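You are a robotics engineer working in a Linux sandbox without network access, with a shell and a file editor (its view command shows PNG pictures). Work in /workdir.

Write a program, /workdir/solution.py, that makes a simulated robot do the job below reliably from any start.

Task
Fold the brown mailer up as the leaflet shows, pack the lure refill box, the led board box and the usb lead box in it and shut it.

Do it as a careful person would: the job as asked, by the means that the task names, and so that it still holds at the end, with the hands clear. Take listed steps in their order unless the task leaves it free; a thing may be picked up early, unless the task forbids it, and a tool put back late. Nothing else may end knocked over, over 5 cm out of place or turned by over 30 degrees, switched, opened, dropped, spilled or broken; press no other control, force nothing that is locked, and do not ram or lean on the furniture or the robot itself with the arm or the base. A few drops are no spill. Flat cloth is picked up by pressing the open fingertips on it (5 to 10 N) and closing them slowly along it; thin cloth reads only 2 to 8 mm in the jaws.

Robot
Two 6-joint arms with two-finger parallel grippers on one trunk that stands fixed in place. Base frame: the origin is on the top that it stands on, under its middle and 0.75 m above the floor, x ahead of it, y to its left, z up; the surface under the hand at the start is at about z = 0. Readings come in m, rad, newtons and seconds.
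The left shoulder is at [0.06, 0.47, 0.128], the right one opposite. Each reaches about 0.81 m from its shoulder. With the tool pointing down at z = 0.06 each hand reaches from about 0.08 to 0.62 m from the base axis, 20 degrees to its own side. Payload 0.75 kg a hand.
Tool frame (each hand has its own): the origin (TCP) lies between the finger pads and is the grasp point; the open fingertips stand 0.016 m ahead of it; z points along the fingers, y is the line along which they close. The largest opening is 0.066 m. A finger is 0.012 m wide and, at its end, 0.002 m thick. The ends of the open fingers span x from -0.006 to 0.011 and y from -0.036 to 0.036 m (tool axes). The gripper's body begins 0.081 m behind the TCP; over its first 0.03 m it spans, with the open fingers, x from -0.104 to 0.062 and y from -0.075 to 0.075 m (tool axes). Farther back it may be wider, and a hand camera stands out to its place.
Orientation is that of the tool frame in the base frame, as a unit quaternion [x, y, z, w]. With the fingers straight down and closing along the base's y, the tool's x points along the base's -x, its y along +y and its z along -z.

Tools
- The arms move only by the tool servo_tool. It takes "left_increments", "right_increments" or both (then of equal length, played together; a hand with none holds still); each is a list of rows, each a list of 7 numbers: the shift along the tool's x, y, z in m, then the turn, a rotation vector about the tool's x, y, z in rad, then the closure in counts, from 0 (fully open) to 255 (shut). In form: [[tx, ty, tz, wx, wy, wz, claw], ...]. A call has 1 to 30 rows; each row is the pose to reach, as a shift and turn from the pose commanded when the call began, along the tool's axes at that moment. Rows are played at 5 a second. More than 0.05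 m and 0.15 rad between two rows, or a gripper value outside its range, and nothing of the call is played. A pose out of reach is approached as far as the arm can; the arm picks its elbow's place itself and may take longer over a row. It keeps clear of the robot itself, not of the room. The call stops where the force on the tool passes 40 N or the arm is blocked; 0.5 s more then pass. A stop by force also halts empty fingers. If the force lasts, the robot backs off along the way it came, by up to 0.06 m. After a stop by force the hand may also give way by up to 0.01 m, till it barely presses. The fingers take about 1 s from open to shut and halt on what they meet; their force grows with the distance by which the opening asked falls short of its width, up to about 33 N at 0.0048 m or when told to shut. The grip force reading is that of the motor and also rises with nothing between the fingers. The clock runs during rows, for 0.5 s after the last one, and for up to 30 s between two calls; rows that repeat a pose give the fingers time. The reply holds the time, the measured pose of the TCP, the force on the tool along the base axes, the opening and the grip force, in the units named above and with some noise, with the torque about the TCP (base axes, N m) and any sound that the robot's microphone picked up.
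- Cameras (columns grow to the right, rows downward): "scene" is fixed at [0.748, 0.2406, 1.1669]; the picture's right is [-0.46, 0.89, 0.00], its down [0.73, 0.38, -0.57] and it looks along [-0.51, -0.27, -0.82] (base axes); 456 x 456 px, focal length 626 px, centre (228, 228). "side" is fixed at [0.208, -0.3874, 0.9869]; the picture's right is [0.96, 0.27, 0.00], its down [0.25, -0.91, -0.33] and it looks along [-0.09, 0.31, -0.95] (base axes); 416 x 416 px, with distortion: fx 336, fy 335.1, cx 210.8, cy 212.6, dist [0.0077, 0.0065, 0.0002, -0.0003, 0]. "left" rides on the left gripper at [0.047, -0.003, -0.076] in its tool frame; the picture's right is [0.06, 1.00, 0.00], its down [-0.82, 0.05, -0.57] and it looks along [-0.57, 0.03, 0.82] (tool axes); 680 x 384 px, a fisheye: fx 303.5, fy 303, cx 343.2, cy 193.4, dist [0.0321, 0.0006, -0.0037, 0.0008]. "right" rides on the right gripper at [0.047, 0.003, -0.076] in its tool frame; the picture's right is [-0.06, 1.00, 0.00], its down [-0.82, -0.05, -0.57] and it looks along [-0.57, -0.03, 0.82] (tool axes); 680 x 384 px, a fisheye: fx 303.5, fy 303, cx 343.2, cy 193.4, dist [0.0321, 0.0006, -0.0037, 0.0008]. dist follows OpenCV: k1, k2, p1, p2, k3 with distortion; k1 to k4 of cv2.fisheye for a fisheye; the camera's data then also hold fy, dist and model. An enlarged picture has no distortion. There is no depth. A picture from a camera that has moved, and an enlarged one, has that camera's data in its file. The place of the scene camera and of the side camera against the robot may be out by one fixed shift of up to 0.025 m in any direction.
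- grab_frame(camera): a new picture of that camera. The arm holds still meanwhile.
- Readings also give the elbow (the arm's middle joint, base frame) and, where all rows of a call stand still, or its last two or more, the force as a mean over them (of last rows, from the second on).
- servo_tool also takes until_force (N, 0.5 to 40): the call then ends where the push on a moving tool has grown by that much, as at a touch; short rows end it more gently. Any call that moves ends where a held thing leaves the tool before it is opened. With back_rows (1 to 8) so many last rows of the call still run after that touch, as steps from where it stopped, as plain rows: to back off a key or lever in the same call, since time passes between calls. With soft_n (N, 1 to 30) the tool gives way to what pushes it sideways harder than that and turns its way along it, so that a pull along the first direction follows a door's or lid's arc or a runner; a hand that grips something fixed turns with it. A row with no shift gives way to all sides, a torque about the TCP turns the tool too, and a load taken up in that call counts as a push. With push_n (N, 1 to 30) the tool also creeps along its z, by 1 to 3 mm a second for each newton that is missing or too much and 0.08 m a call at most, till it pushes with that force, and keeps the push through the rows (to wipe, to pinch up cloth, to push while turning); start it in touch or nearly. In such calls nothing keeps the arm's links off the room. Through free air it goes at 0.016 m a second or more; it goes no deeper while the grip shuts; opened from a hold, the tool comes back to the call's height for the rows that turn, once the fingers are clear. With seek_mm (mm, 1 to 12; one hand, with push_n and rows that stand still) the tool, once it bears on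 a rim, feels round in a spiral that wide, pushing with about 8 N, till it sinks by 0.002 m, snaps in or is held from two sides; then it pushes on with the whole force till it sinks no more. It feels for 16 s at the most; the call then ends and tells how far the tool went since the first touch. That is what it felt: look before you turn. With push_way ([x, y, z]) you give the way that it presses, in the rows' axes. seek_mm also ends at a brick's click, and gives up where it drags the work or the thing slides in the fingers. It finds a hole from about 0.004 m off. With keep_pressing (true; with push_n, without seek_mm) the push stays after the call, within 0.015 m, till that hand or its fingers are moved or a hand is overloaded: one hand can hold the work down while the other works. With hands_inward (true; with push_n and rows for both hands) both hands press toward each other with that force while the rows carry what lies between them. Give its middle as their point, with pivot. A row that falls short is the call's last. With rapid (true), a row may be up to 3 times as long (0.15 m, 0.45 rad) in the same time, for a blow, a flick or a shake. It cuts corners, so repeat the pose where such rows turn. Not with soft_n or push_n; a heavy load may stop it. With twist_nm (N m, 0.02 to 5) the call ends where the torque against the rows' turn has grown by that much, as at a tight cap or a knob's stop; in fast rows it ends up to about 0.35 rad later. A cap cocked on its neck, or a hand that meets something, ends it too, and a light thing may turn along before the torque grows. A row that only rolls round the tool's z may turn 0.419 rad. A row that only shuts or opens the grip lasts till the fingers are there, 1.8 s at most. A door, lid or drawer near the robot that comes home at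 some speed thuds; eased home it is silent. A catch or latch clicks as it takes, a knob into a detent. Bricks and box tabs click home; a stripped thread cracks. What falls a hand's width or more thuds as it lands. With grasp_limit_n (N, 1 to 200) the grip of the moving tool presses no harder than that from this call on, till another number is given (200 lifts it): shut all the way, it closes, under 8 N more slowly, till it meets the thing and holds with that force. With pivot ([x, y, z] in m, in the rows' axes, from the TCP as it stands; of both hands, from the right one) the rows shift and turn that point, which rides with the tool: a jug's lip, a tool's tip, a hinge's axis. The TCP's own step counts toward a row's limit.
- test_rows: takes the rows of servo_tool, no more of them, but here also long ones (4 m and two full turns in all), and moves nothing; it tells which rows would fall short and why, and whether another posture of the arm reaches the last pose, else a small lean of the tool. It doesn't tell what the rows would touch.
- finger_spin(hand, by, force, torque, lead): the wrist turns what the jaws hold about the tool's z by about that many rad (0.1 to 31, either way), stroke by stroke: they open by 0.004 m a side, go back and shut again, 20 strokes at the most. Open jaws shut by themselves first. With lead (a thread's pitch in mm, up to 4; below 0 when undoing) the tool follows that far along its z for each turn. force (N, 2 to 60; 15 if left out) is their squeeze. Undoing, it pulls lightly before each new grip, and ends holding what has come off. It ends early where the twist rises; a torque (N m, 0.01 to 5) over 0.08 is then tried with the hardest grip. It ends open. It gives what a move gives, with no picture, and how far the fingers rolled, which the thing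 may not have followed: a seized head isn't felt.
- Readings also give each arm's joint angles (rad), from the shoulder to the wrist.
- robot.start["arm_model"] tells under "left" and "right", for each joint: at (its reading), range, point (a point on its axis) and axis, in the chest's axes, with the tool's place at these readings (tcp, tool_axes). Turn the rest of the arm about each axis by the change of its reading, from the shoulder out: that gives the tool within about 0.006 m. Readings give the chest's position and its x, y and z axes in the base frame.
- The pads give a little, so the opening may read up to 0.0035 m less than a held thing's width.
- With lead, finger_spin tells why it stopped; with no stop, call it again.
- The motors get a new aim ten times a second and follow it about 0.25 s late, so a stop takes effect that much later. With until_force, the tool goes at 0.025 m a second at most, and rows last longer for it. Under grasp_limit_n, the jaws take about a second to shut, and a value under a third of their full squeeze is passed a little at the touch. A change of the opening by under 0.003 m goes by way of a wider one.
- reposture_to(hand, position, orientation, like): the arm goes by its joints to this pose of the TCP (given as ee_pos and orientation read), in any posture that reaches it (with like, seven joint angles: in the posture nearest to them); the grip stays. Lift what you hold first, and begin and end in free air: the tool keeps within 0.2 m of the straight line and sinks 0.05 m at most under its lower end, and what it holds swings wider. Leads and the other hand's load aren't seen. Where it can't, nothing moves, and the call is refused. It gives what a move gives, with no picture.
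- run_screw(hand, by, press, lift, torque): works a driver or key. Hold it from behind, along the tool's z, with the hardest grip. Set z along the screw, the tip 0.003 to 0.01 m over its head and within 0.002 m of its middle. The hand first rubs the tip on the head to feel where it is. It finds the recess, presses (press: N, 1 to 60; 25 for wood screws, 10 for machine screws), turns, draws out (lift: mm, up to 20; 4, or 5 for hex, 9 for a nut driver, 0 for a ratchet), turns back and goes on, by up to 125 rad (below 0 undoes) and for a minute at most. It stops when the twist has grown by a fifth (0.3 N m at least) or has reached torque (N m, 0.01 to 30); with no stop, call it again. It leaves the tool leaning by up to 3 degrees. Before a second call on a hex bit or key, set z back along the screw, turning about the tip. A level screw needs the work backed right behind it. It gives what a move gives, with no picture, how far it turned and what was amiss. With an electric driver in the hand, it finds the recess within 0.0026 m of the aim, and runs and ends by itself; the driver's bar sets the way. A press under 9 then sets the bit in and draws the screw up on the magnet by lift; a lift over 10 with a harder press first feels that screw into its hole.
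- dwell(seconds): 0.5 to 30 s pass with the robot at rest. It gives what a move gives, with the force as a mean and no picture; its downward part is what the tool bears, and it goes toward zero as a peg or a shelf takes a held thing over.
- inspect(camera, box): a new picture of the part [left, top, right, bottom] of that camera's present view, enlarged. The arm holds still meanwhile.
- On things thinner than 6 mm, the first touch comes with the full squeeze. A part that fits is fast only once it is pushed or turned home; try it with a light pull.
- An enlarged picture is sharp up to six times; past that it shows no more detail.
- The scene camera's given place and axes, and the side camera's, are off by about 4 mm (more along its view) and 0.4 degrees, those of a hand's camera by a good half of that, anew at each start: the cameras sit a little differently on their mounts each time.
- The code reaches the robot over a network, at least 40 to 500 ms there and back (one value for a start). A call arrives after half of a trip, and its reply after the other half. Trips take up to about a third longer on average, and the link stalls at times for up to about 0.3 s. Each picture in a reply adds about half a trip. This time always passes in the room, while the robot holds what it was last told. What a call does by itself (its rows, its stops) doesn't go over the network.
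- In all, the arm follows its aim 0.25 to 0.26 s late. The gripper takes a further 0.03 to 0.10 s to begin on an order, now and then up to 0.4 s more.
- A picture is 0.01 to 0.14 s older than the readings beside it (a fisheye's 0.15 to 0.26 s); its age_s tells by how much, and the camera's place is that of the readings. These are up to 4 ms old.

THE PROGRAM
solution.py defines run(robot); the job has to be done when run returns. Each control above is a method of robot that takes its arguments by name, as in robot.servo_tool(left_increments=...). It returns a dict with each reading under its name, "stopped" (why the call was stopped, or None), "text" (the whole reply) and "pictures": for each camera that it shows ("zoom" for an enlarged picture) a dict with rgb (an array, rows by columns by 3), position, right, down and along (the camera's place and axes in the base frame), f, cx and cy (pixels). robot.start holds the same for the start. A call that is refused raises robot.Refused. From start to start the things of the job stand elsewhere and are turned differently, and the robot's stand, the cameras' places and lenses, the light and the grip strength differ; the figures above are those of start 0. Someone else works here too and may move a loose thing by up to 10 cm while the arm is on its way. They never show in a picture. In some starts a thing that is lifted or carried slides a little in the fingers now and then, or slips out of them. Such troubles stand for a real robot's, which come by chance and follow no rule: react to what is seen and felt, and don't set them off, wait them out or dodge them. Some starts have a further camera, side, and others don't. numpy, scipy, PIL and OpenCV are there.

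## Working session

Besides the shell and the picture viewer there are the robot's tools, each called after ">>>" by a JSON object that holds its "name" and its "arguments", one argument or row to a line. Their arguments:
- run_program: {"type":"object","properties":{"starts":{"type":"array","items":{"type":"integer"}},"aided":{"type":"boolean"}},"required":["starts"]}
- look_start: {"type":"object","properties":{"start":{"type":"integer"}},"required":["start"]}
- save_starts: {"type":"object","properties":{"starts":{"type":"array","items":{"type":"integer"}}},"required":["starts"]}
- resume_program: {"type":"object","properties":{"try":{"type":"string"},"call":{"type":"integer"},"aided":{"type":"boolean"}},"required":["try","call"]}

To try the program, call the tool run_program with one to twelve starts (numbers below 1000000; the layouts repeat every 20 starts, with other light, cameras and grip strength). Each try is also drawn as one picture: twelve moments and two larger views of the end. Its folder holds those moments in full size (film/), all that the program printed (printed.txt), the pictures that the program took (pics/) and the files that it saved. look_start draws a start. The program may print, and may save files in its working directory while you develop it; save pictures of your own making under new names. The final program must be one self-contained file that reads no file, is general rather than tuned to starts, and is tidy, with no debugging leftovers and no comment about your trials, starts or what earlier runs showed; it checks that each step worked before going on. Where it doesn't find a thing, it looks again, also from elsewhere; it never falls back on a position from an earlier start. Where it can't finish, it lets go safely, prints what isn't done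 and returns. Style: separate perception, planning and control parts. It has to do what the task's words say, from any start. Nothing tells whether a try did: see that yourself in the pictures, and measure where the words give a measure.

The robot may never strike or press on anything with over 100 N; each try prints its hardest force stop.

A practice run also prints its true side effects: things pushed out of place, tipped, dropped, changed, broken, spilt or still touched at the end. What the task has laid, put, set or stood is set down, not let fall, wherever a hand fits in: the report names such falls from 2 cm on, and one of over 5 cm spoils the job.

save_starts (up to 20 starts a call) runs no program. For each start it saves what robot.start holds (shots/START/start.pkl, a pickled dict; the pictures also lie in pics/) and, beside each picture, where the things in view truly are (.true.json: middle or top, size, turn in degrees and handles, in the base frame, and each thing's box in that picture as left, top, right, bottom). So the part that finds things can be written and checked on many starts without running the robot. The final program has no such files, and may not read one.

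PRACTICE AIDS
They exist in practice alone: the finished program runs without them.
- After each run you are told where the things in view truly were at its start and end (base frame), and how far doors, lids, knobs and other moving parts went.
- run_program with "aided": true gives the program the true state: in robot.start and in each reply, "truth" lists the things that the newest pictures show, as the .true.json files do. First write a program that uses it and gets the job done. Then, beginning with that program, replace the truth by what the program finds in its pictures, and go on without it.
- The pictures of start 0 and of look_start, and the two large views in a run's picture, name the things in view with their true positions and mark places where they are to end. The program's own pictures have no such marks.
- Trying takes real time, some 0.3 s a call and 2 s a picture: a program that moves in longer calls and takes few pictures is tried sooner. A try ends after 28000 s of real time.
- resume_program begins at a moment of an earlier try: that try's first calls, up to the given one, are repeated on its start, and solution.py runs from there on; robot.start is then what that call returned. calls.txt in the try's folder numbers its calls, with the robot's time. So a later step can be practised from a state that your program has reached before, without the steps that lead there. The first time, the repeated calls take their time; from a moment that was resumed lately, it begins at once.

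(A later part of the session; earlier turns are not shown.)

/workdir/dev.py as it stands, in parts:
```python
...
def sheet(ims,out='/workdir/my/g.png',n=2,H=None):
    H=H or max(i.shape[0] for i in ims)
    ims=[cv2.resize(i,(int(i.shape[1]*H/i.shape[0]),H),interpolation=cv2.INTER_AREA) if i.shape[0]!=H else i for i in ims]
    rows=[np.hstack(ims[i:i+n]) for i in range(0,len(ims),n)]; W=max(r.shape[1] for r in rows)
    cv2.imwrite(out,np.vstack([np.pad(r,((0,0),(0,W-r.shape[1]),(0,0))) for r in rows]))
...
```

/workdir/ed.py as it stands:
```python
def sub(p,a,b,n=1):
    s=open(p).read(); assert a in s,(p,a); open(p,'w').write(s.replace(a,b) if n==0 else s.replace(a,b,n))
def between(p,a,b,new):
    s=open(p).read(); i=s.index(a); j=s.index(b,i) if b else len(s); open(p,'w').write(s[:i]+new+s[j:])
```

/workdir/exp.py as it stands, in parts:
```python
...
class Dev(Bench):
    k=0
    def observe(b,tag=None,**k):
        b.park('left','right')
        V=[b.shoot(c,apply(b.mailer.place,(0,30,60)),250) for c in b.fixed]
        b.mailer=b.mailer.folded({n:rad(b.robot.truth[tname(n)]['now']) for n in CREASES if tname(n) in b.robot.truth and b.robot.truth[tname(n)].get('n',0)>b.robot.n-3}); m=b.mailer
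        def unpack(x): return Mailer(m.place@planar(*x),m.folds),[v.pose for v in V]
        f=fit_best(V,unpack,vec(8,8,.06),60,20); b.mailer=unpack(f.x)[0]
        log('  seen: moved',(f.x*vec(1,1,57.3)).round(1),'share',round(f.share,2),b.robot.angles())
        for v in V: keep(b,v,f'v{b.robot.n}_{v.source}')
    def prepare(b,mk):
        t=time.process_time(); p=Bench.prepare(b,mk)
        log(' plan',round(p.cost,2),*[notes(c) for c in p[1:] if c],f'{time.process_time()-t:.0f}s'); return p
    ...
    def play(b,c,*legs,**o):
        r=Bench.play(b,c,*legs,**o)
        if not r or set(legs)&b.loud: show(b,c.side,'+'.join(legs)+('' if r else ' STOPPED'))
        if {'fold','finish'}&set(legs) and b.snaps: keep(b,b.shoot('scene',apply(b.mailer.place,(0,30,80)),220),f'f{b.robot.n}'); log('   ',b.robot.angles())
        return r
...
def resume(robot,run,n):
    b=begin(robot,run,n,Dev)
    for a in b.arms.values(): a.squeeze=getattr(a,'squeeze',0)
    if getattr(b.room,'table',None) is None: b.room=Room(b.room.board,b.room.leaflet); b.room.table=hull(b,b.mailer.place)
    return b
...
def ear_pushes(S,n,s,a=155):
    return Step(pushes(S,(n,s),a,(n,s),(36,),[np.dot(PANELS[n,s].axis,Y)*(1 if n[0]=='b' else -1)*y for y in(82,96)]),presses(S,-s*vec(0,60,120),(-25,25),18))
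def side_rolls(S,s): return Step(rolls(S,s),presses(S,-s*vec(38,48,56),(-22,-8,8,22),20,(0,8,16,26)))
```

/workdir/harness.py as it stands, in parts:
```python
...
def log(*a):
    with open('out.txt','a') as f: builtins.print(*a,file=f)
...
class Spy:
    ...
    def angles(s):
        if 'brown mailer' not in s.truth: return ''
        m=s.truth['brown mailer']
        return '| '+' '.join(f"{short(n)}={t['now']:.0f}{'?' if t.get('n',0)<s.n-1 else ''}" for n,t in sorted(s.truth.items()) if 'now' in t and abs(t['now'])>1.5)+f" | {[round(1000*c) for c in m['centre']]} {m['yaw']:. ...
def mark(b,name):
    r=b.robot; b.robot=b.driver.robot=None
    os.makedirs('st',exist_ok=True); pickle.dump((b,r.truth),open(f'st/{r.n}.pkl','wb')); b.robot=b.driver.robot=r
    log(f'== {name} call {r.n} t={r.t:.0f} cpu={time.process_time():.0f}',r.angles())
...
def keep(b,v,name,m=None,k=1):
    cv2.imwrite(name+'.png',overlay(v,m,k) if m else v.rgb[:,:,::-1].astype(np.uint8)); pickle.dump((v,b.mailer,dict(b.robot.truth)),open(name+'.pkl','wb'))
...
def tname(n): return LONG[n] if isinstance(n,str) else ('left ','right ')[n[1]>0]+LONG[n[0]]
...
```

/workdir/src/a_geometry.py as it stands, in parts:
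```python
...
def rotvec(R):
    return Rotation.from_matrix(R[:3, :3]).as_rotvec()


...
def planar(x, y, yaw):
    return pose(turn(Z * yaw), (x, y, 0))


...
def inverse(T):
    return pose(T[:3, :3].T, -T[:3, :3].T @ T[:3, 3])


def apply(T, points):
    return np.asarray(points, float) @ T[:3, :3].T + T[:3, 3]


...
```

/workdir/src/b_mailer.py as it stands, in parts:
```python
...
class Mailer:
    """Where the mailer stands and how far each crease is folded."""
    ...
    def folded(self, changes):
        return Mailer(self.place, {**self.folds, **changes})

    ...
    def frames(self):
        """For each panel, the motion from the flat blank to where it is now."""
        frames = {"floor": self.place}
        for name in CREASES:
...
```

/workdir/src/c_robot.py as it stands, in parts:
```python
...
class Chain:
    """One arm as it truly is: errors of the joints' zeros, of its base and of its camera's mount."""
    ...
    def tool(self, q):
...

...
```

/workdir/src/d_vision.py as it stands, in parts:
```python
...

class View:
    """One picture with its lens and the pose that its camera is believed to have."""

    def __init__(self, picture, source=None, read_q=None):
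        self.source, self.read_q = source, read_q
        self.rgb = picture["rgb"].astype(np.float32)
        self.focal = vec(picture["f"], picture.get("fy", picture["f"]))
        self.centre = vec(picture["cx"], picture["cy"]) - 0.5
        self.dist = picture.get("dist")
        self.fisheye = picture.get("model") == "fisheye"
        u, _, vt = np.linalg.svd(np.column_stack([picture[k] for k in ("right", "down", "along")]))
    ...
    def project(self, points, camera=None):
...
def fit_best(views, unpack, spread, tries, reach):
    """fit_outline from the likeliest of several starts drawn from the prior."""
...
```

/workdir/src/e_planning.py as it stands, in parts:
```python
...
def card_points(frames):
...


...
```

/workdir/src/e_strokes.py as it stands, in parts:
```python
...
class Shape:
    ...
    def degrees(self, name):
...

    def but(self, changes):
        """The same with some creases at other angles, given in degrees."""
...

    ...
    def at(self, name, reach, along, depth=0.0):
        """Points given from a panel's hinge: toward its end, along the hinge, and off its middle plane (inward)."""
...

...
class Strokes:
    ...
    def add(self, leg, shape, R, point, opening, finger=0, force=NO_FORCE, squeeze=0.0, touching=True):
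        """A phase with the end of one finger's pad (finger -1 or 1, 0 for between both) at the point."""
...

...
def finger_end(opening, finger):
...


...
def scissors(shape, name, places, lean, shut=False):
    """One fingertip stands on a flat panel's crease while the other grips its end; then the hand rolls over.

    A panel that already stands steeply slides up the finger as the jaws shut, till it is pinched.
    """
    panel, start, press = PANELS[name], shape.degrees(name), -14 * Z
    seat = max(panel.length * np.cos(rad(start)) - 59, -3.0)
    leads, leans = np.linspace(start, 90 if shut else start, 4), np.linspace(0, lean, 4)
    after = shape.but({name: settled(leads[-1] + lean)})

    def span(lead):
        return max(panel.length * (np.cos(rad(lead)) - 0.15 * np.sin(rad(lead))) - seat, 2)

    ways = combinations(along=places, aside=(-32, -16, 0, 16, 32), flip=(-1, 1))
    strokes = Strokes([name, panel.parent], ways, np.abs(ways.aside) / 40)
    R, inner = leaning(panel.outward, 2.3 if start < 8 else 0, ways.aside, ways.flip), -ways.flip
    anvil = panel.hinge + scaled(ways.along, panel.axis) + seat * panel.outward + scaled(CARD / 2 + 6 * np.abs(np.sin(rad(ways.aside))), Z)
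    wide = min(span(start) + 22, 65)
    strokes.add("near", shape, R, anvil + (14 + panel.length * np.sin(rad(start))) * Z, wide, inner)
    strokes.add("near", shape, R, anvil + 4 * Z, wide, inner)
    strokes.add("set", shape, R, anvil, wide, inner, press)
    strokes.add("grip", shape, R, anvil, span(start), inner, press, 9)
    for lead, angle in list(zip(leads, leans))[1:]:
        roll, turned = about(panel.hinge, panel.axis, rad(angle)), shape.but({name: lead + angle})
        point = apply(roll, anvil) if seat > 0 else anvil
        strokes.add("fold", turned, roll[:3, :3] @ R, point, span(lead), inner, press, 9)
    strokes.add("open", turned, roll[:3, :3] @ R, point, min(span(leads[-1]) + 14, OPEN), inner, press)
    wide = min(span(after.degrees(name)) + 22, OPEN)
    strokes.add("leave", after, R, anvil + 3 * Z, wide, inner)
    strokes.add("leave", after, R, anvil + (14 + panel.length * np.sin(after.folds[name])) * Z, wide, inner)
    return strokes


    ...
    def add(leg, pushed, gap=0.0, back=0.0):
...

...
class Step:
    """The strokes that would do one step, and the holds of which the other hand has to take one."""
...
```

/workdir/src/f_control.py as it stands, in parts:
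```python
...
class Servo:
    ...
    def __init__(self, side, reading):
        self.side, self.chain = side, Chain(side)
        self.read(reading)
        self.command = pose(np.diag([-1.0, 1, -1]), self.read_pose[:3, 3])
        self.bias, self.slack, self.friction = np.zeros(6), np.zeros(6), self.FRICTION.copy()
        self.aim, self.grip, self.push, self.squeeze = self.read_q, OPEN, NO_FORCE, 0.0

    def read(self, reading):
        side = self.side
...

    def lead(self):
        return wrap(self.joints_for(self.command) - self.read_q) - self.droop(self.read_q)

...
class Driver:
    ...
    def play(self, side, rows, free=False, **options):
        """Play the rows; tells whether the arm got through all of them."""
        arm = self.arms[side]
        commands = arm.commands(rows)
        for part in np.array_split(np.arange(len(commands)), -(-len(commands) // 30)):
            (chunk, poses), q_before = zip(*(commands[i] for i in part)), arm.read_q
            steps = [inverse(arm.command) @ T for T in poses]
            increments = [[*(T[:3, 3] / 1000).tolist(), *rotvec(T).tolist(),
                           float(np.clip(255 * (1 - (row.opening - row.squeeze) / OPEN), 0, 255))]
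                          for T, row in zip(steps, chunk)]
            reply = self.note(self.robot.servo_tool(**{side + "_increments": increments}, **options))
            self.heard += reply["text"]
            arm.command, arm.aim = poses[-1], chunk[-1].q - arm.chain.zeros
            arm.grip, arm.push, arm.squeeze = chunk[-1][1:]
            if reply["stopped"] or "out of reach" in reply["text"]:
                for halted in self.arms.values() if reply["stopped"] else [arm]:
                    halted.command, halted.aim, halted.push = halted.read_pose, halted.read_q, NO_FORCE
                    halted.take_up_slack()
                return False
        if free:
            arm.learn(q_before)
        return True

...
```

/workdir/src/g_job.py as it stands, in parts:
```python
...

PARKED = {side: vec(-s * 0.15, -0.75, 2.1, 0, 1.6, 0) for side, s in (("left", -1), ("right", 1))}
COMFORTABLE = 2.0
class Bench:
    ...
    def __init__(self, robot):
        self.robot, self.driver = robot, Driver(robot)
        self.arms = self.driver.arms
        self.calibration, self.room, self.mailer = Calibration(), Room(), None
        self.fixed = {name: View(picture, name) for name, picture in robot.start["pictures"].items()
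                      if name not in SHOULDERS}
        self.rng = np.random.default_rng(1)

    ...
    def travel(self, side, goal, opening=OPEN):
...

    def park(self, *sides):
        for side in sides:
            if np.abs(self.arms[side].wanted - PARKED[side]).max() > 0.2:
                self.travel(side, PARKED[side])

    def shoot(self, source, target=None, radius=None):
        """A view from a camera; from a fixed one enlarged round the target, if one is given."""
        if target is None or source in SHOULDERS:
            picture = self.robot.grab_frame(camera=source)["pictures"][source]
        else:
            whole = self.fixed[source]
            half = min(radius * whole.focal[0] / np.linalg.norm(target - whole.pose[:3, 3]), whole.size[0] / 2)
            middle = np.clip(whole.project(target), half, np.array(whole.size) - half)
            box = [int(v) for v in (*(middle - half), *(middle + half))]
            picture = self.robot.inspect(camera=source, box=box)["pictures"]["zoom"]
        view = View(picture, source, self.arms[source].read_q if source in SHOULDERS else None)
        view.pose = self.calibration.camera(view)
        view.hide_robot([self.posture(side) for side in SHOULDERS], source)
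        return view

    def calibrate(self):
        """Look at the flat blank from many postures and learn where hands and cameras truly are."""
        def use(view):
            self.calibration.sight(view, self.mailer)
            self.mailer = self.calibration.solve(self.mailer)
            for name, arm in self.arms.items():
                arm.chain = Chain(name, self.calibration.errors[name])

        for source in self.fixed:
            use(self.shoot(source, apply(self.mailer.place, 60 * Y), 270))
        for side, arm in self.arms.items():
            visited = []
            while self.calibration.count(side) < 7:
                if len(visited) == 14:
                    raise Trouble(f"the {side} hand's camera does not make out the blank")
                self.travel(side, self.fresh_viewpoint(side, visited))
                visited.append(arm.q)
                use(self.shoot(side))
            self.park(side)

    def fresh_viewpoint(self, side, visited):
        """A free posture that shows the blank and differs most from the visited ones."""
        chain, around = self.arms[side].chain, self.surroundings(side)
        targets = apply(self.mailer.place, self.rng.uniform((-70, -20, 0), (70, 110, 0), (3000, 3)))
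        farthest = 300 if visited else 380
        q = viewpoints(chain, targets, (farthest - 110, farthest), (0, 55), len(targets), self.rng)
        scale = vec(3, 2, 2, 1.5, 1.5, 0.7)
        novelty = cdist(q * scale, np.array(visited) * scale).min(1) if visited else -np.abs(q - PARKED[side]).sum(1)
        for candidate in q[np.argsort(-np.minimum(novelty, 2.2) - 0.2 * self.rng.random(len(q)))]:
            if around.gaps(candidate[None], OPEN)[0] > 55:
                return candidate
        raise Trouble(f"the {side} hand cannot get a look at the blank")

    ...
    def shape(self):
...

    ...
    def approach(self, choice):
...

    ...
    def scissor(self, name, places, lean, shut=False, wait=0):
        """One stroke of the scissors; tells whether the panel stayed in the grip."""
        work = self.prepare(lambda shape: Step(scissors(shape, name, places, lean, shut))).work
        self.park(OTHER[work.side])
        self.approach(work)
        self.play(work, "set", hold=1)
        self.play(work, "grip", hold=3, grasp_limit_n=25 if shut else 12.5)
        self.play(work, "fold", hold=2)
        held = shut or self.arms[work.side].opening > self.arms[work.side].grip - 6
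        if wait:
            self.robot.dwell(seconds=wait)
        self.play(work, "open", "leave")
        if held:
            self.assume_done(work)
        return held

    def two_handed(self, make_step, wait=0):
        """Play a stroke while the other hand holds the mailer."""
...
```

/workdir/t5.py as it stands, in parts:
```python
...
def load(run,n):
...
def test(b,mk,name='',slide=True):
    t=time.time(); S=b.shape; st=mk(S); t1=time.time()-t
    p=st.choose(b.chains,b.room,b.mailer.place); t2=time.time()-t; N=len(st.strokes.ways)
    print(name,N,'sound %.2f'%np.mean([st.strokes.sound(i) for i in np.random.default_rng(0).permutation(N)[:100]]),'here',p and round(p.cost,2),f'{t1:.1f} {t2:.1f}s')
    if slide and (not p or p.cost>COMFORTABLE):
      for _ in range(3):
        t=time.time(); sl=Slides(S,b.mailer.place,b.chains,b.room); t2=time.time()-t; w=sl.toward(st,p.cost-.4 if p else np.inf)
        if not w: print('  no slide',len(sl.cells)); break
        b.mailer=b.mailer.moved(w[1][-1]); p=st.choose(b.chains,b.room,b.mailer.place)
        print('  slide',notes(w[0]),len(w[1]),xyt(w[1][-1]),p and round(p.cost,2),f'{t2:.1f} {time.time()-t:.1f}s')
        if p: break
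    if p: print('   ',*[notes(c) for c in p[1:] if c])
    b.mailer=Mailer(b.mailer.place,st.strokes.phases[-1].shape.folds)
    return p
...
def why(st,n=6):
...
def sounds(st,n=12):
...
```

View /workdir/my/g.png

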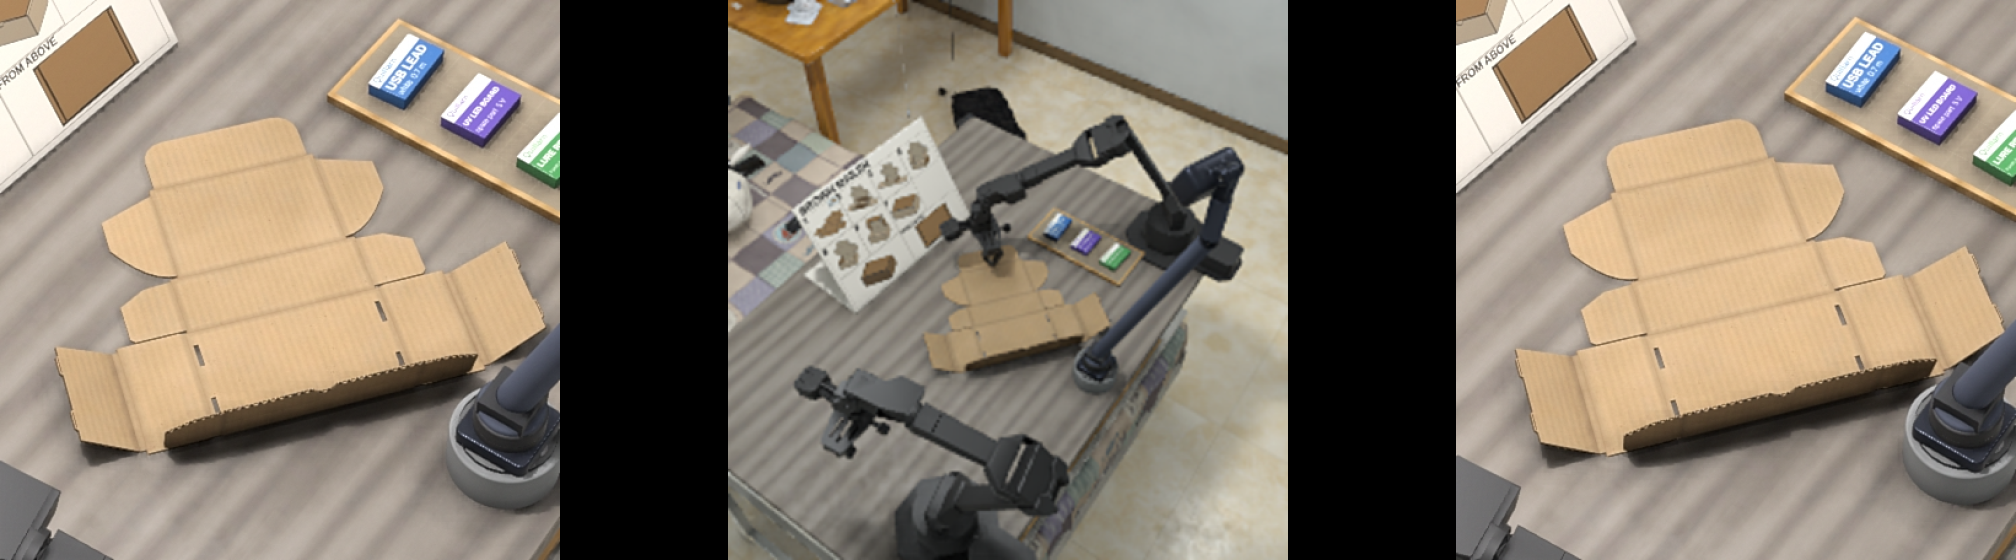

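```bash
cd /workdir; cat >> exp.py <<'E'
def pads(b,side,name,tag):
    a=b.arms[side]; M=b.mailer.place; T=inverse(M)@a.tool; W=inverse(M)@a.chain.tool(a.wanted); P=PANELS[name]
    def loc(T,op): return sorted([(float(((p-P.hinge)@P.outward).round(1)),float(p[2].round(1))) for p in (apply(T,finger_end(op,f)) for f in(-1,1))])
    F=M[:3,:3].T@a.force
    log(f'  [{b.robot.n}] {tag} A,B',loc(T,a.opening),'want',loc(W,a.grip),'op',round(a.opening,1),'F out,up',round(F@P.outward),round(F[2]),b.robot.angles())
def loud_scissor(b,name,places,lean,pics=True):
    work=b.prepare(lambda S:Step(scissors(S,name,places,lean))).work; b.park(OTHER[work.side]); b.approach(work)
    def see(tag):
        if pics: keep(b,b.shoot('scene',apply(b.mailer.place,b.shape.at(name,30,work.strokes.ways.along[work.index],10)),55),f'f{b.robot.n}')
        pads(b,work.side,name,tag)
    pads(b,work.side,name,'near')
    b.play(work,'set',hold=1); see('set')
    b.play(work,'grip',hold=3,grasp_limit_n=12.5); see('grip')
    b.play(work,'fold',hold=2); see('fold')
    b.play(work,'open'); pads(b,work.side,name,'open'); b.play(work,'leave'); b.observe()
E
cat > solution.py <<'E'
import sys; sys.path.insert(0,'/workdir')
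from exp import *
def run(robot):
    b=resume(robot,'024',74); b.loud=set()
    b.prepare(lambda S:Step(scissors(S,('inner',-1),(-30,0,30),50)))
    for k in range(2): loud_scissor(b,'tuck',(-40,0,40),50)
    loud_scissor(b,('inner',1),(-30,0,30),50,False)
    loud_scissor(b,('inner',-1),(-30,0,30),50,False)
E
```

```text
(no output)
```

>>> {"name": "resume_program", "arguments": {
  "try": "024_start8",
  "call": 74,
  "aided": true
}}

```text
start 8: the program ran to its end; ended at 449 s after 54 calls; force stops 0; side effects: none; picture: runs/026_start8/film.png
truly, at the start (base frame, m): brown mailer middle [0.206, -0.016, 0.002], turned -109.0 degrees; lure refill box middle [0.133, -0.321, 0.02], turned -94.0 degrees; brown mailer inside top [0.21, -0.018, 0.003], turned -109.0 degrees; led board box middle [0.221, -0.322, 0.02], turned -91.0 degrees; usb lead box middle [0.309, -0.322, 0.021], turned -87.0 degrees; spares board middle [0.221, -0.322, 0.006], turned -91.0 degrees; brown mailer right lid wing middle [0.338, -0.172, 0.002], turned to 0.0 degrees (shut 90.0, open 0.0); brown mailer right back ear middle [0.251, -0.153, 0.002], turned to 0.0 degrees (shut 90.0, open 0.0); brown mailer right inner wall middle [0.143, -0.2, 0.002], turned to 0.0 degrees (shut 90.0, open 0.0); brown mailer left inner wall middle [0.269, 0.167, 0.002], turned to 0.0 degrees (shut 90.0, open 0.0); brown mailer right wall top middle [0.154, -0.168, 0.002], turned to 0.0 degrees (shut 90.0, open 0.0); brown mailer right outer wall middle [0.166, -0.135, 0.002], turned to -0.0 degrees (shut 90.0, open 0.0); brown mailer left wall top middle [0.258, 0.135, 0.002], turned to 0.0 degrees (shut 90.0, open 0.0); brown mailer lid middle [0.371, -0.073, 0.002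], turned to -0.0 degrees (shut 90.0, open 0.0); brown mailer tuck flap middle [0.449, -0.099, 0.002], turned to -0.0 degrees (shut 90.0, open 0.0); brown mailer back wall middle [0.29, -0.045, 0.002], turned to -0.0 degrees (shut 90.0, open 0.0)
truly, at the end (base frame, m): brown mailer middle [0.197, 0.011, 0.002], turned -129.0 degrees; lure refill box middle [0.133, -0.321, 0.02], turned -94.0 degrees; brown mailer inside top [0.2, 0.008, 0.003], turned -129.0 degrees; led board box middle [0.221, -0.322, 0.02], turned -91.0 degrees; usb lead box middle [0.309, -0.322, 0.021], turned -87.0 degrees; spares board middle [0.221, -0.322, 0.006], turned -91.0 degrees; brown mailer right lid wing middle [0.267, -0.181, 0.002], turned to 0.1 degrees (shut 90.0, open 0.0); brown mailer left front ear middle [0.219, 0.141, 0.031], turned to 0.0 degrees (shut 90.0, open 0.0); brown mailer left inner wall middle [0.317, 0.161, 0.012], turned to 19.6 degrees (shut 90.0, open 0.0); brown mailer right back ear middle [0.192, -0.133, 0.002], turned to 0.1 degrees (shut 90.0, open 0.0)
truly, parts that move: brown mailer right lid wing turns from 90 (shut) to 0 (open) degrees: 0 at the start, 0 to 0.1 on the way, 0.1 at the end; brown mailer right back ear turns from 90 (shut) to 0 (open) degrees: 0 at the start, 0 to 0.1 on the way, 0.1 at the end; brown mailer right inner wall turns from 90 (shut) to 0 (open) degrees: 0 at the start, 0 to 47.6 on the way, 19.7 at the end; brown mailer left inner wall turns from 90 (shut) to 0 (open) degrees: 0 at the start, 0 to 47.7 on the way, 19.6 at the end; brown mailer right wall top turns from 90 (shut) to 0 (open) degrees: 0 at the start, -1 to 0.1 on the way, -0.6 at the end; brown mailer right outer wall turns from 90 (shut) to 0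 (open) degrees: -0 at the start, -0.2 to 0.1 on the way, 0.1 at the end; brown mailer left wall top turns from 90 (shut) to 0 (open) degrees: 0 at the start, -0.6 to 0.5 on the way, -0.2 at the end; brown mailer lid turns from 90 (shut) to 0 (open) degrees: -0 at the start, -0.1 to -0 on the way, -0 at the end
```

```bash
cd /workdir; ./o 3 400 'f[0-9]*'
```

```text
/workdir/runs/026_start8
 slide L:alo=40,asi=0,fli=-1 [ 204.7  -16.9 -109.4] -> [ 204.7    3.1 -129.4] 3
  seen: moved [ 2.6 -2.7 -0.3] share 0.92 | FW=75? | [204, 9, 2] -130 t0
 plan 0.0 L:alo=0,asi=0,fli=1 7s
 plan 0.0 R:alo=-40,asi=0,fli=-1 0s
  [84] near A,B [(-4.4, 3.6), (61.6, 1.4)] want [(-2.7, 7.0), (62.2, 4.4)] op 66.0 F out,up 0 2 | FW=75? | [204, 9, 2] -130 t0
  [86] set A,B [(-4.3, 1.8), (61.6, -0.8)] want [(-2.7, 3.0), (62.2, 0.4)] op 66.0 F out,up 1 25 | FW=75? | [205, 9, 2] -129 t0
  [88] grip A,B [(-4.1, 1.9), (56.1, -0.3)] want [(-2.7, 3.0), (56.3, 0.6)] op 60.2 F out,up -1 16 | FW=75? | [205, 9, 2] -129 t0
  [90] fold A,B [(-0.7, 3.3), (36.4, 42.1)] want [(-2.7, 3.0), (37.0, 46.6)] op 53.7 F out,up 5 19 | FW=75? TF=49 | [205, 11, 2] -130 t0
  [91] open A,B [(-2.9, 3.0), (40.4, 49.3)] want [(-2.7, 3.0), (41.7, 51.8)] op 63.4 F out,up 2 17 | FW=75? TF=22 | [205, 11, 2] -130 t0
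  seen: moved [ 0.7 -4.2 -0.2] share 0.84 | FW=75? TF=22? | [201, 11, 2] -130 t0
 plan 0.0 R:alo=-40,asi=0,fli=-1 0s
  [97] near A,B [(-5.2, 4.6), (60.5, 2.4)] want [(-2.7, 7.0), (62.2, 4.4)] op 65.8 F out,up 0 3 | FW=75? TF=22 | [201, 11, 2] -130 t0
  [99] set A,B [(-5.8, 1.8), (60.4, -0.8)] want [(-2.7, 3.0), (62.2, 0.4)] op 66.2 F out,up -1 21 | FW=75? TF=22 | [201, 11, 2] -130 t0
  [101] grip A,B [(-4.8, 1.9), (50.9, -0.4)] want [(-2.7, 3.0), (56.3, 0.6)] op 55.8 F out,up -3 18 | FW=75? TF=22 | [201, 11, 2] -130 t0
  [103] fold A,B [(-2.6, 3.0), (30.9, 37.7)] want [(-2.7, 3.0), (37.0, 46.6)] op 48.2 F out,up 2 18 | FW=75? TF=24 | [201, 12, 2] -130 t0
  [104] open A,B [(-4.6, 2.9), (38.7, 49.6)] want [(-2.7, 3.0), (41.7, 51.8)] op 63.7 F out,up 3 20 | FW=75? TF=24 | [201, 12, 2] -130 t0
  seen: moved [ 0.9 -2.  -0.2] share 0.93 | FW=75? TF=24 | [199, 12, 2] -130 t0
 plan 0.1 R:alo=0,asi=0,fli=-1 0s
  [110] near A,B [(3.4, 4.7), (69.5, 2.0)] want [(1.5, 7.0), (66.4, 4.4)] op 66.2 F out,up 0 2 | FW=75 TF=24 | [199, 12, 2] -130 t0
  [111] set A,B [(3.4, 2.1), (69.0, -0.7)] want [(1.5, 3.0), (66.4, 0.4)] op 65.7 F out,up -3 21 | FW=75 TF=24? | [199, 12, 2] -130 t0
  [112] grip A,B [(4.8, 2.0), (61.4, -0.1)] want [(1.5, 3.0), (60.5, 0.6)] op 56.7 F out,up 3 14 | FW=75 TF=24? | [198, 11, 2] -130 t0
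  [113] fold A,B [(-2.1, 4.4), (37.8, 44.7)] want [(-0.2, 3.6), (39.5, 47.3)] op 56.7 F out,up 13 26 | FW=75 RIW=48 TF=24? | [199, 16, 2] -130 t0
  [114] open A,B [(-4.0, 2.6), (40.6, 47.6)] want [(-0.2, 3.6), (44.2, 52.4)] op 63.4 F out,up -6 30 | FW=75 RIW=20 TF=24? | [199, 16, 2] -130 t0
  seen: moved [ 1.4 -1.2  1.2] share 0.89 | FW=75? RIW=20? TF=24? | [197, 11, 2] -129 t0
 plan 0.0 L:alo=0,asi=0,fli=1 0s
  [120] near A,B [(-0.3, 6.0), (65.6, 3.3)] want [(1.5, 7.0), (66.4, 4.4)] op 66.0 F out,up 0 1 | FW=75 RIW=20? TF=24? | [197, 11, 2] -129 t0
  [121] set A,B [(0.9, 1.7), (66.7, -0.8)] want [(1.5, 3.0), (66.4, 0.4)] op 65.9 F out,up 1 22 | FW=75 RIW=20? TF=24? | [197, 11, 2] -129 t0
  [122] grip A,B [(1.2, 1.7), (60.9, -0.7)] want [(1.5, 3.0), (60.5, 0.6)] op 59.7 F out,up 3 14 | FW=75 RIW=20? TF=24? | [197, 11, 2] -129 t0
  [123] fold A,B [(-0.8, 3.1), (39.6, 44.6)] want [(-0.2, 3.6), (39.5, 47.3)] op 57.9 F out,up 9 24 | FW=75 LIW=48 RIW=20? TF=24? | [197, 9, 2] -129 t0
  [124] open A,B [(-2.0, 2.9), (41.6, 48.1)] want [(-0.2, 3.6), (44.2, 52.4)] op 62.8 F out,up 0 27 | FW=75 LIW=20 RIW=20? TF=24? | [197, 9, 2] -129 t0
  seen: moved [ 0.6  0.2 -0. ] share 0.91 | FW=75? LIW=20 RIW=20? TF=24? | [197, 11, 2] -129 t0
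```

View /workdir/my/g.png

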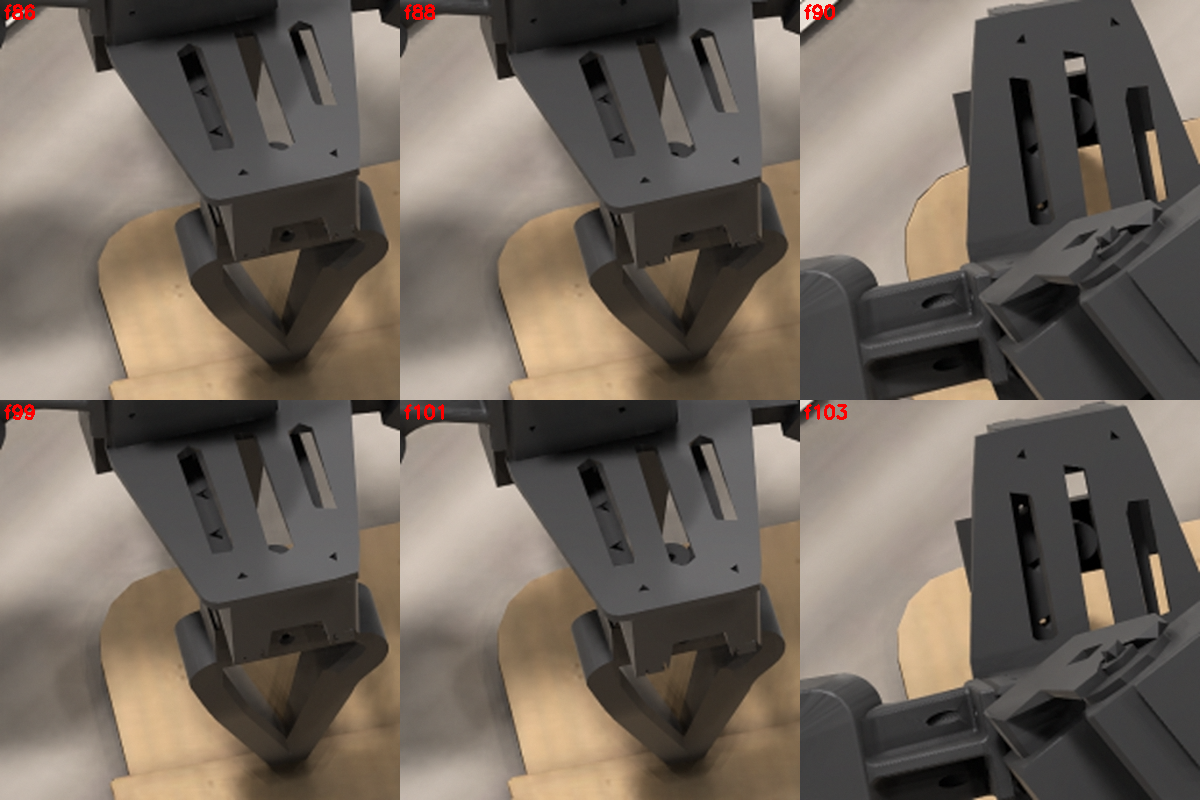

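```bash
cd /workdir
python3 - <<'E'
from ed import *
p='src/e_strokes.py'
sub(p,'- 59, -3.0)','- 59, -1.0 if shut else 0.5)')
sub(p,'''    strokes.add("grip", shape, R, anvil, span(start), inner, press, 9)''','''    strokes.add("grip", shape, R, anvil, span(start), inner, press, 12)''')
sub(p,'span(lead), inner, press, 9)','span(lead), inner, press, 12)')
between(p,'    strokes.add("open", turned','    return strokes','''    R = roll[:3, :3] @ R
    strokes.add("open", turned, R, point, OPEN, inner, press)
    strokes.add("leave", after, R, point + 3 * Z, OPEN, inner)
    strokes.add("leave", after, R, point + 10 * Z - (50 if shut else 20) * R[..., 2], OPEN, inner)
''')
p='src/f_control.py'
sub(p,'''            increments = [[*(T[:3, 3] / 1000).tolist(), *rotvec(T).tolist(),
                           float(np.clip(255 * (1 - (row.opening - row.squeeze) / OPEN), 0, 255))]
                          for T, row in zip(steps, chunk)]
''','''            increments = [[*(T[:3, 3] / 1000).tolist(), *rotvec(T).tolist(), arm.closure(row)] for T, row in zip(steps, chunk)]
''')
sub(p,'    def lead(self):','''    def closure(self, row):
        """The gripper's count for a row. Small changes are left out, as the jaws would open to make them."""
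        asked = float(np.clip(row.opening - row.squeeze, 0, OPEN))
        if abs(asked - self.asked) > 3.5 or asked in (0, OPEN):
            self.asked = asked
        return 255 * (1 - self.asked / OPEN)

    def lead(self):''')
sub(p,'self.read_q, OPEN, NO_FORCE, 0.0\n','self.read_q, OPEN, NO_FORCE, 0.0\n        self.asked = OPEN\n')
p='src/g_job.py'
between(p,'PARKED = ','COMFORTABLE','RAISED = vec(0, -0.6, 1.6, 0, 2.05, 0)\n')
sub(p,'''        self.rng = np''','''        self.lenses = {side: View(robot.start["pictures"][side], side, arm.read_q) for side, arm in self.arms.items()}
        self.rng = np''')
between(p,'    def park(self','        view = View(picture','''    def parked(self, side):
        """The arm drawn up high, with its camera toward the mailer."""
        way = self.mailer.place[:3, 3] - SHOULDERS[side] if self.mailer else X
        return RAISED + vec(np.arctan2(way[1], way[0]), 0, 0, 0, 0, 0)

    def park(self, *sides):
        for side in sides:
            if np.abs(self.arms[side].wanted - self.parked(side)).max() > 0.25:
                self.travel(side, self.parked(side))

    def shoot(self, source, points=None):
        """A view from a camera; enlarged round the points, if any are given."""
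        if points is None:
            picture = self.robot.grab_frame(camera=source)["pictures"][source]
        else:
            whole = self.fixed.get(source) or self.lenses[source]
            camera = whole.pose
            if source in SHOULDERS:
                camera = self.arms[source].tool @ inverse(Chain(source).tool(whole.read_q)) @ whole.read_pose
            pixels = whole.project(points, camera)
            low, high = pixels.min(0), pixels.max(0)
            half = np.clip(0.56 * (high - low).max(), 40, min(whole.size) / 2)
            middle = np.clip((low + high) / 2, half, np.array(whole.size) - half)
            box = [int(v) for v in (*(middle - half), *(middle + half))]
            picture = self.robot.inspect(camera=source, box=box)["pictures"]["zoom"]
''')
sub(p,'self.shoot(source, apply(self.mailer.place, 60 * Y), 270)','self.shoot(source, card_points(self.mailer.frames()))')
sub(p,'PARKED[side]).sum(1)','self.parked(side)).sum(1)')
sub(p,'grasp_limit_n=25 if shut else 12.5','grasp_limit_n=25 if shut else 13.5 if self.shape.degrees(name) < 12 else 18')
sub(p,'''        self.play(work, "open", "leave")
        if held:''','''        self.play(work, "open", hold=1)
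        self.play(work, "leave")
        if held:''')
sub(p,'self.arms[work.side].grip - 6','self.arms[work.side].grip - 9')
p='exp.py'
between(p,'    def observe(','    def prepare','''    def observe(b,*names):
        b.park('left','right'); n0=b.robot.n
        V=[b.shoot(c,card_points(b.mailer.frames())) for c in (*b.fixed,'left','right')]
        fresh=lambda n: b.robot.truth.get(tname(n),{}).get('n',0)>n0
        for n in names:
            for c in b.fixed:
                if not fresh(n): b.shoot(c,apply(b.mailer.place,b.shape.at(n,vec(0,60,30,30),vec(0,0,-40,40)+(np.mean(PANELS[n].outline,0)-PANELS[n].hinge[:2])@PANELS[n].axis[:2])))
        before=b.mailer
        b.mailer=b.mailer.folded({n:rad(b.robot.truth[tname(n)]['now']) for n in CREASES if fresh(n)}); m=b.mailer; F=V[:len(b.fixed)]
        def unpack(x): return Mailer(m.place@planar(*x),m.folds),[v.pose for v in F]
        f=fit_best(F,unpack,vec(8,8,.06),30,20); b.mailer=unpack(f.x)[0]
        log('  seen: moved',(f.x*vec(1,1,57.3)).round(1),'share',round(f.share,2),b.robot.angles())
        pickle.dump((V,before,b.mailer,names,dict(b.robot.truth)),open(f'o{b.robot.n}.pkl','wb'))
        sheet([v.rgb[:,:,::-1].astype(np.uint8) for v in V],f'o{b.robot.n}.png',4,480)
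''')
sub(p,"b.shoot('scene',apply(b.mailer.place,(0,30,80)),220)","b.shoot('scene',apply(b.mailer.place,[(x,y,z) for x in(-150,150) for y in(-80,80) for z in (0,120)]))")
sub(p,"a.squeeze=getattr(a,'squeeze',0)","a.squeeze=getattr(a,'squeeze',0); a.asked=getattr(a,'asked',a.grip)\n    if not hasattr(b,'lenses'): b.lenses={s:b.calibration.lenses[s][0] for s in SHOULDERS}")
sub('src/d_vision.py','class View:\n    """One picture with its lens and the pose that its camera is believed to have."""\n','class View:\n    """One picture with its lens and the pose that its camera is believed to have."""\n')
E
cat >> exp.py <<'E'
def _gs(v):
    d=dict(v.__dict__); d['rgb']=d['rgb'].astype(np.uint8)
    for k in('light','brown','green'): d.pop(k,None)
    return d
def _ss(v,d):
    v.__dict__.update(d); v.rgb=v.rgb.astype(np.float32); s=cv2.GaussianBlur(v.rgb,(0,0),0.8)+8
    v.light=np.log(s.mean(2)); v.brown=np.log(s[...,0]/s[...,2]); v.green=np.log(s[...,1]/np.sqrt(s[...,0]*s[...,2]))
View.__getstate__=_gs; View.__setstate__=_ss
def crease(b,name,places,target):
    for k in range(4):
        for j in range(4):
            if b.shape.degrees(name)>=target: break
            log('   held',b.scissor(name,places,50))
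        b.observe(name)
        if b.shape.degrees(name)>=target-4: return
E
cat > solution.py <<'E'
import sys; sys.path.insert(0,'/workdir')
from exp import *
def run(robot):
    b=resume(robot,'024',74)
    for s in(-1,1): crease(b,('inner',s),(-30,0,30),33)
    crease(b,'tuck',(-40,0,40),33); mark(b,'tuck')
    b.two_handed(lid_lifts); b.observe('back','lid','tuck')
    b.two_handed(back_pushes,wait=10)
    b.observe('back','lid'); mark(b,'back'); b.snaps=True
    for n in('front ear','back ear'):
        for s in(-1,1):
            b.two_handed(lambda S:ear_pushes(S,n,s),wait=3); b.observe((n,s),n[:-4])
    mark(b,'ears')
    for s in(-1,1):
        b.two_handed(lambda S:side_rolls(S,s)); b.observe(('inner',s),('outer',s),('top',s)); mark(b,'roll')
E
cat > t6.py <<'E'
from t5 import *
b=load('024',74)
for n,a,sh in(('tuck',0,0),('tuck',22,0),(('inner',1),0,0),(('inner',1),20,0),('front',20,0),('front',36,0),('front',50,1)):
    st=scissors(b.shape.but({n:a}),n,(-35,35),47 if sh else 50,sh); sounds(st,2); why(st,2)
E
python3 t6.py
```

```text
  sound 20 of 20 ('along', 'aside', 'flip') [(35.0, 0.0, 1.0), (35.0, 0.0, -1.0)]
  why []
  sound 20 of 20 ('along', 'aside', 'flip') [(35.0, 0.0, 1.0), (35.0, 0.0, -1.0)]
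  why []
  sound 11 of 20 ('along', 'aside', 'flip') [(-35.0, 0.0, 1.0), (-35.0, 0.0, -1.0)]
  why [('6fold P front', 8), ('7open P front', 8)]
  sound 9 of 20 ('along', 'aside', 'flip') [(-35.0, 0.0, -1.0), (35.0, -16.0, 1.0)]
  why [('6fold P front', 8), ('7open P front', 8)]
  sound 20 of 20 ('along', 'aside', 'flip') [(35.0, 0.0, 1.0), (35.0, 0.0, -1.0)]
  why []
  sound 12 of 20 ('along', 'aside', 'flip') [(35.0, 0.0, 1.0), (35.0, 0.0, -1.0)]
  why [('6fold table', 4), ('1near c front', 2)]
  sound 4 of 20 ('along', 'aside', 'flip') [(35.0, 0.0, 1.0), (35.0, 0.0, -1.0)]
  why [('6fold table', 12), ('4fold c front', 4)]
```

```bash
cd /workdir; ls; wc -l src/*.py *.py; cat solution.py
```

```text
__pycache__
ctl.py
dev.py
ed.py
exp.py
harness.py
id1.py
lib.py
my
o
ortho.py
pics
runs
shots
solution.py
src
start0
t1.py
t2.py
t3.py
t4.py
t5.py
t6.py
   112 src/a_geometry.py
    82 src/b_mailer.py
   173 src/c_robot.py
   419 src/d_vision.py
   190 src/e_planning.py
   357 src/e_strokes.py
    76 src/e_tslides.py
   140 src/f_control.py
   198 src/g_job.py
   131 ctl.py
    25 dev.py
     4 ed.py
    79 exp.py
    65 harness.py
    20 id1.py
   165 lib.py
    14 ortho.py
    15 solution.py
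    16 t1.py
    35 t2.py
    12 t3.py
     6 t4.py
    43 t5.py
     4 t6.py
  2381 total
import sys; sys.path.insert(0,'/workdir')
from exp import *
def run(robot):
    b=resume(robot,'024',74)
    for s in(-1,1): crease(b,('inner',s),(-30,0,30),33)
    crease(b,'tuck',(-40,0,40),33); mark(b,'tuck')
    b.two_handed(lid_lifts); b.observe('back','lid','tuck')
    b.two_handed(back_pushes,wait=10)
    b.observe('back','lid'); mark(b,'back'); b.snaps=True
    for n in('front ear','back ear'):
        for s in(-1,1):
            b.two_handed(lambda S:ear_pushes(S,n,s),wait=3); b.observe((n,s),n[:-4])
    mark(b,'ears')
    for s in(-1,1):
        b.two_handed(lambda S:side_rolls(S,s)); b.observe(('inner',s),('outer',s),('top',s)); mark(b,'roll')
```

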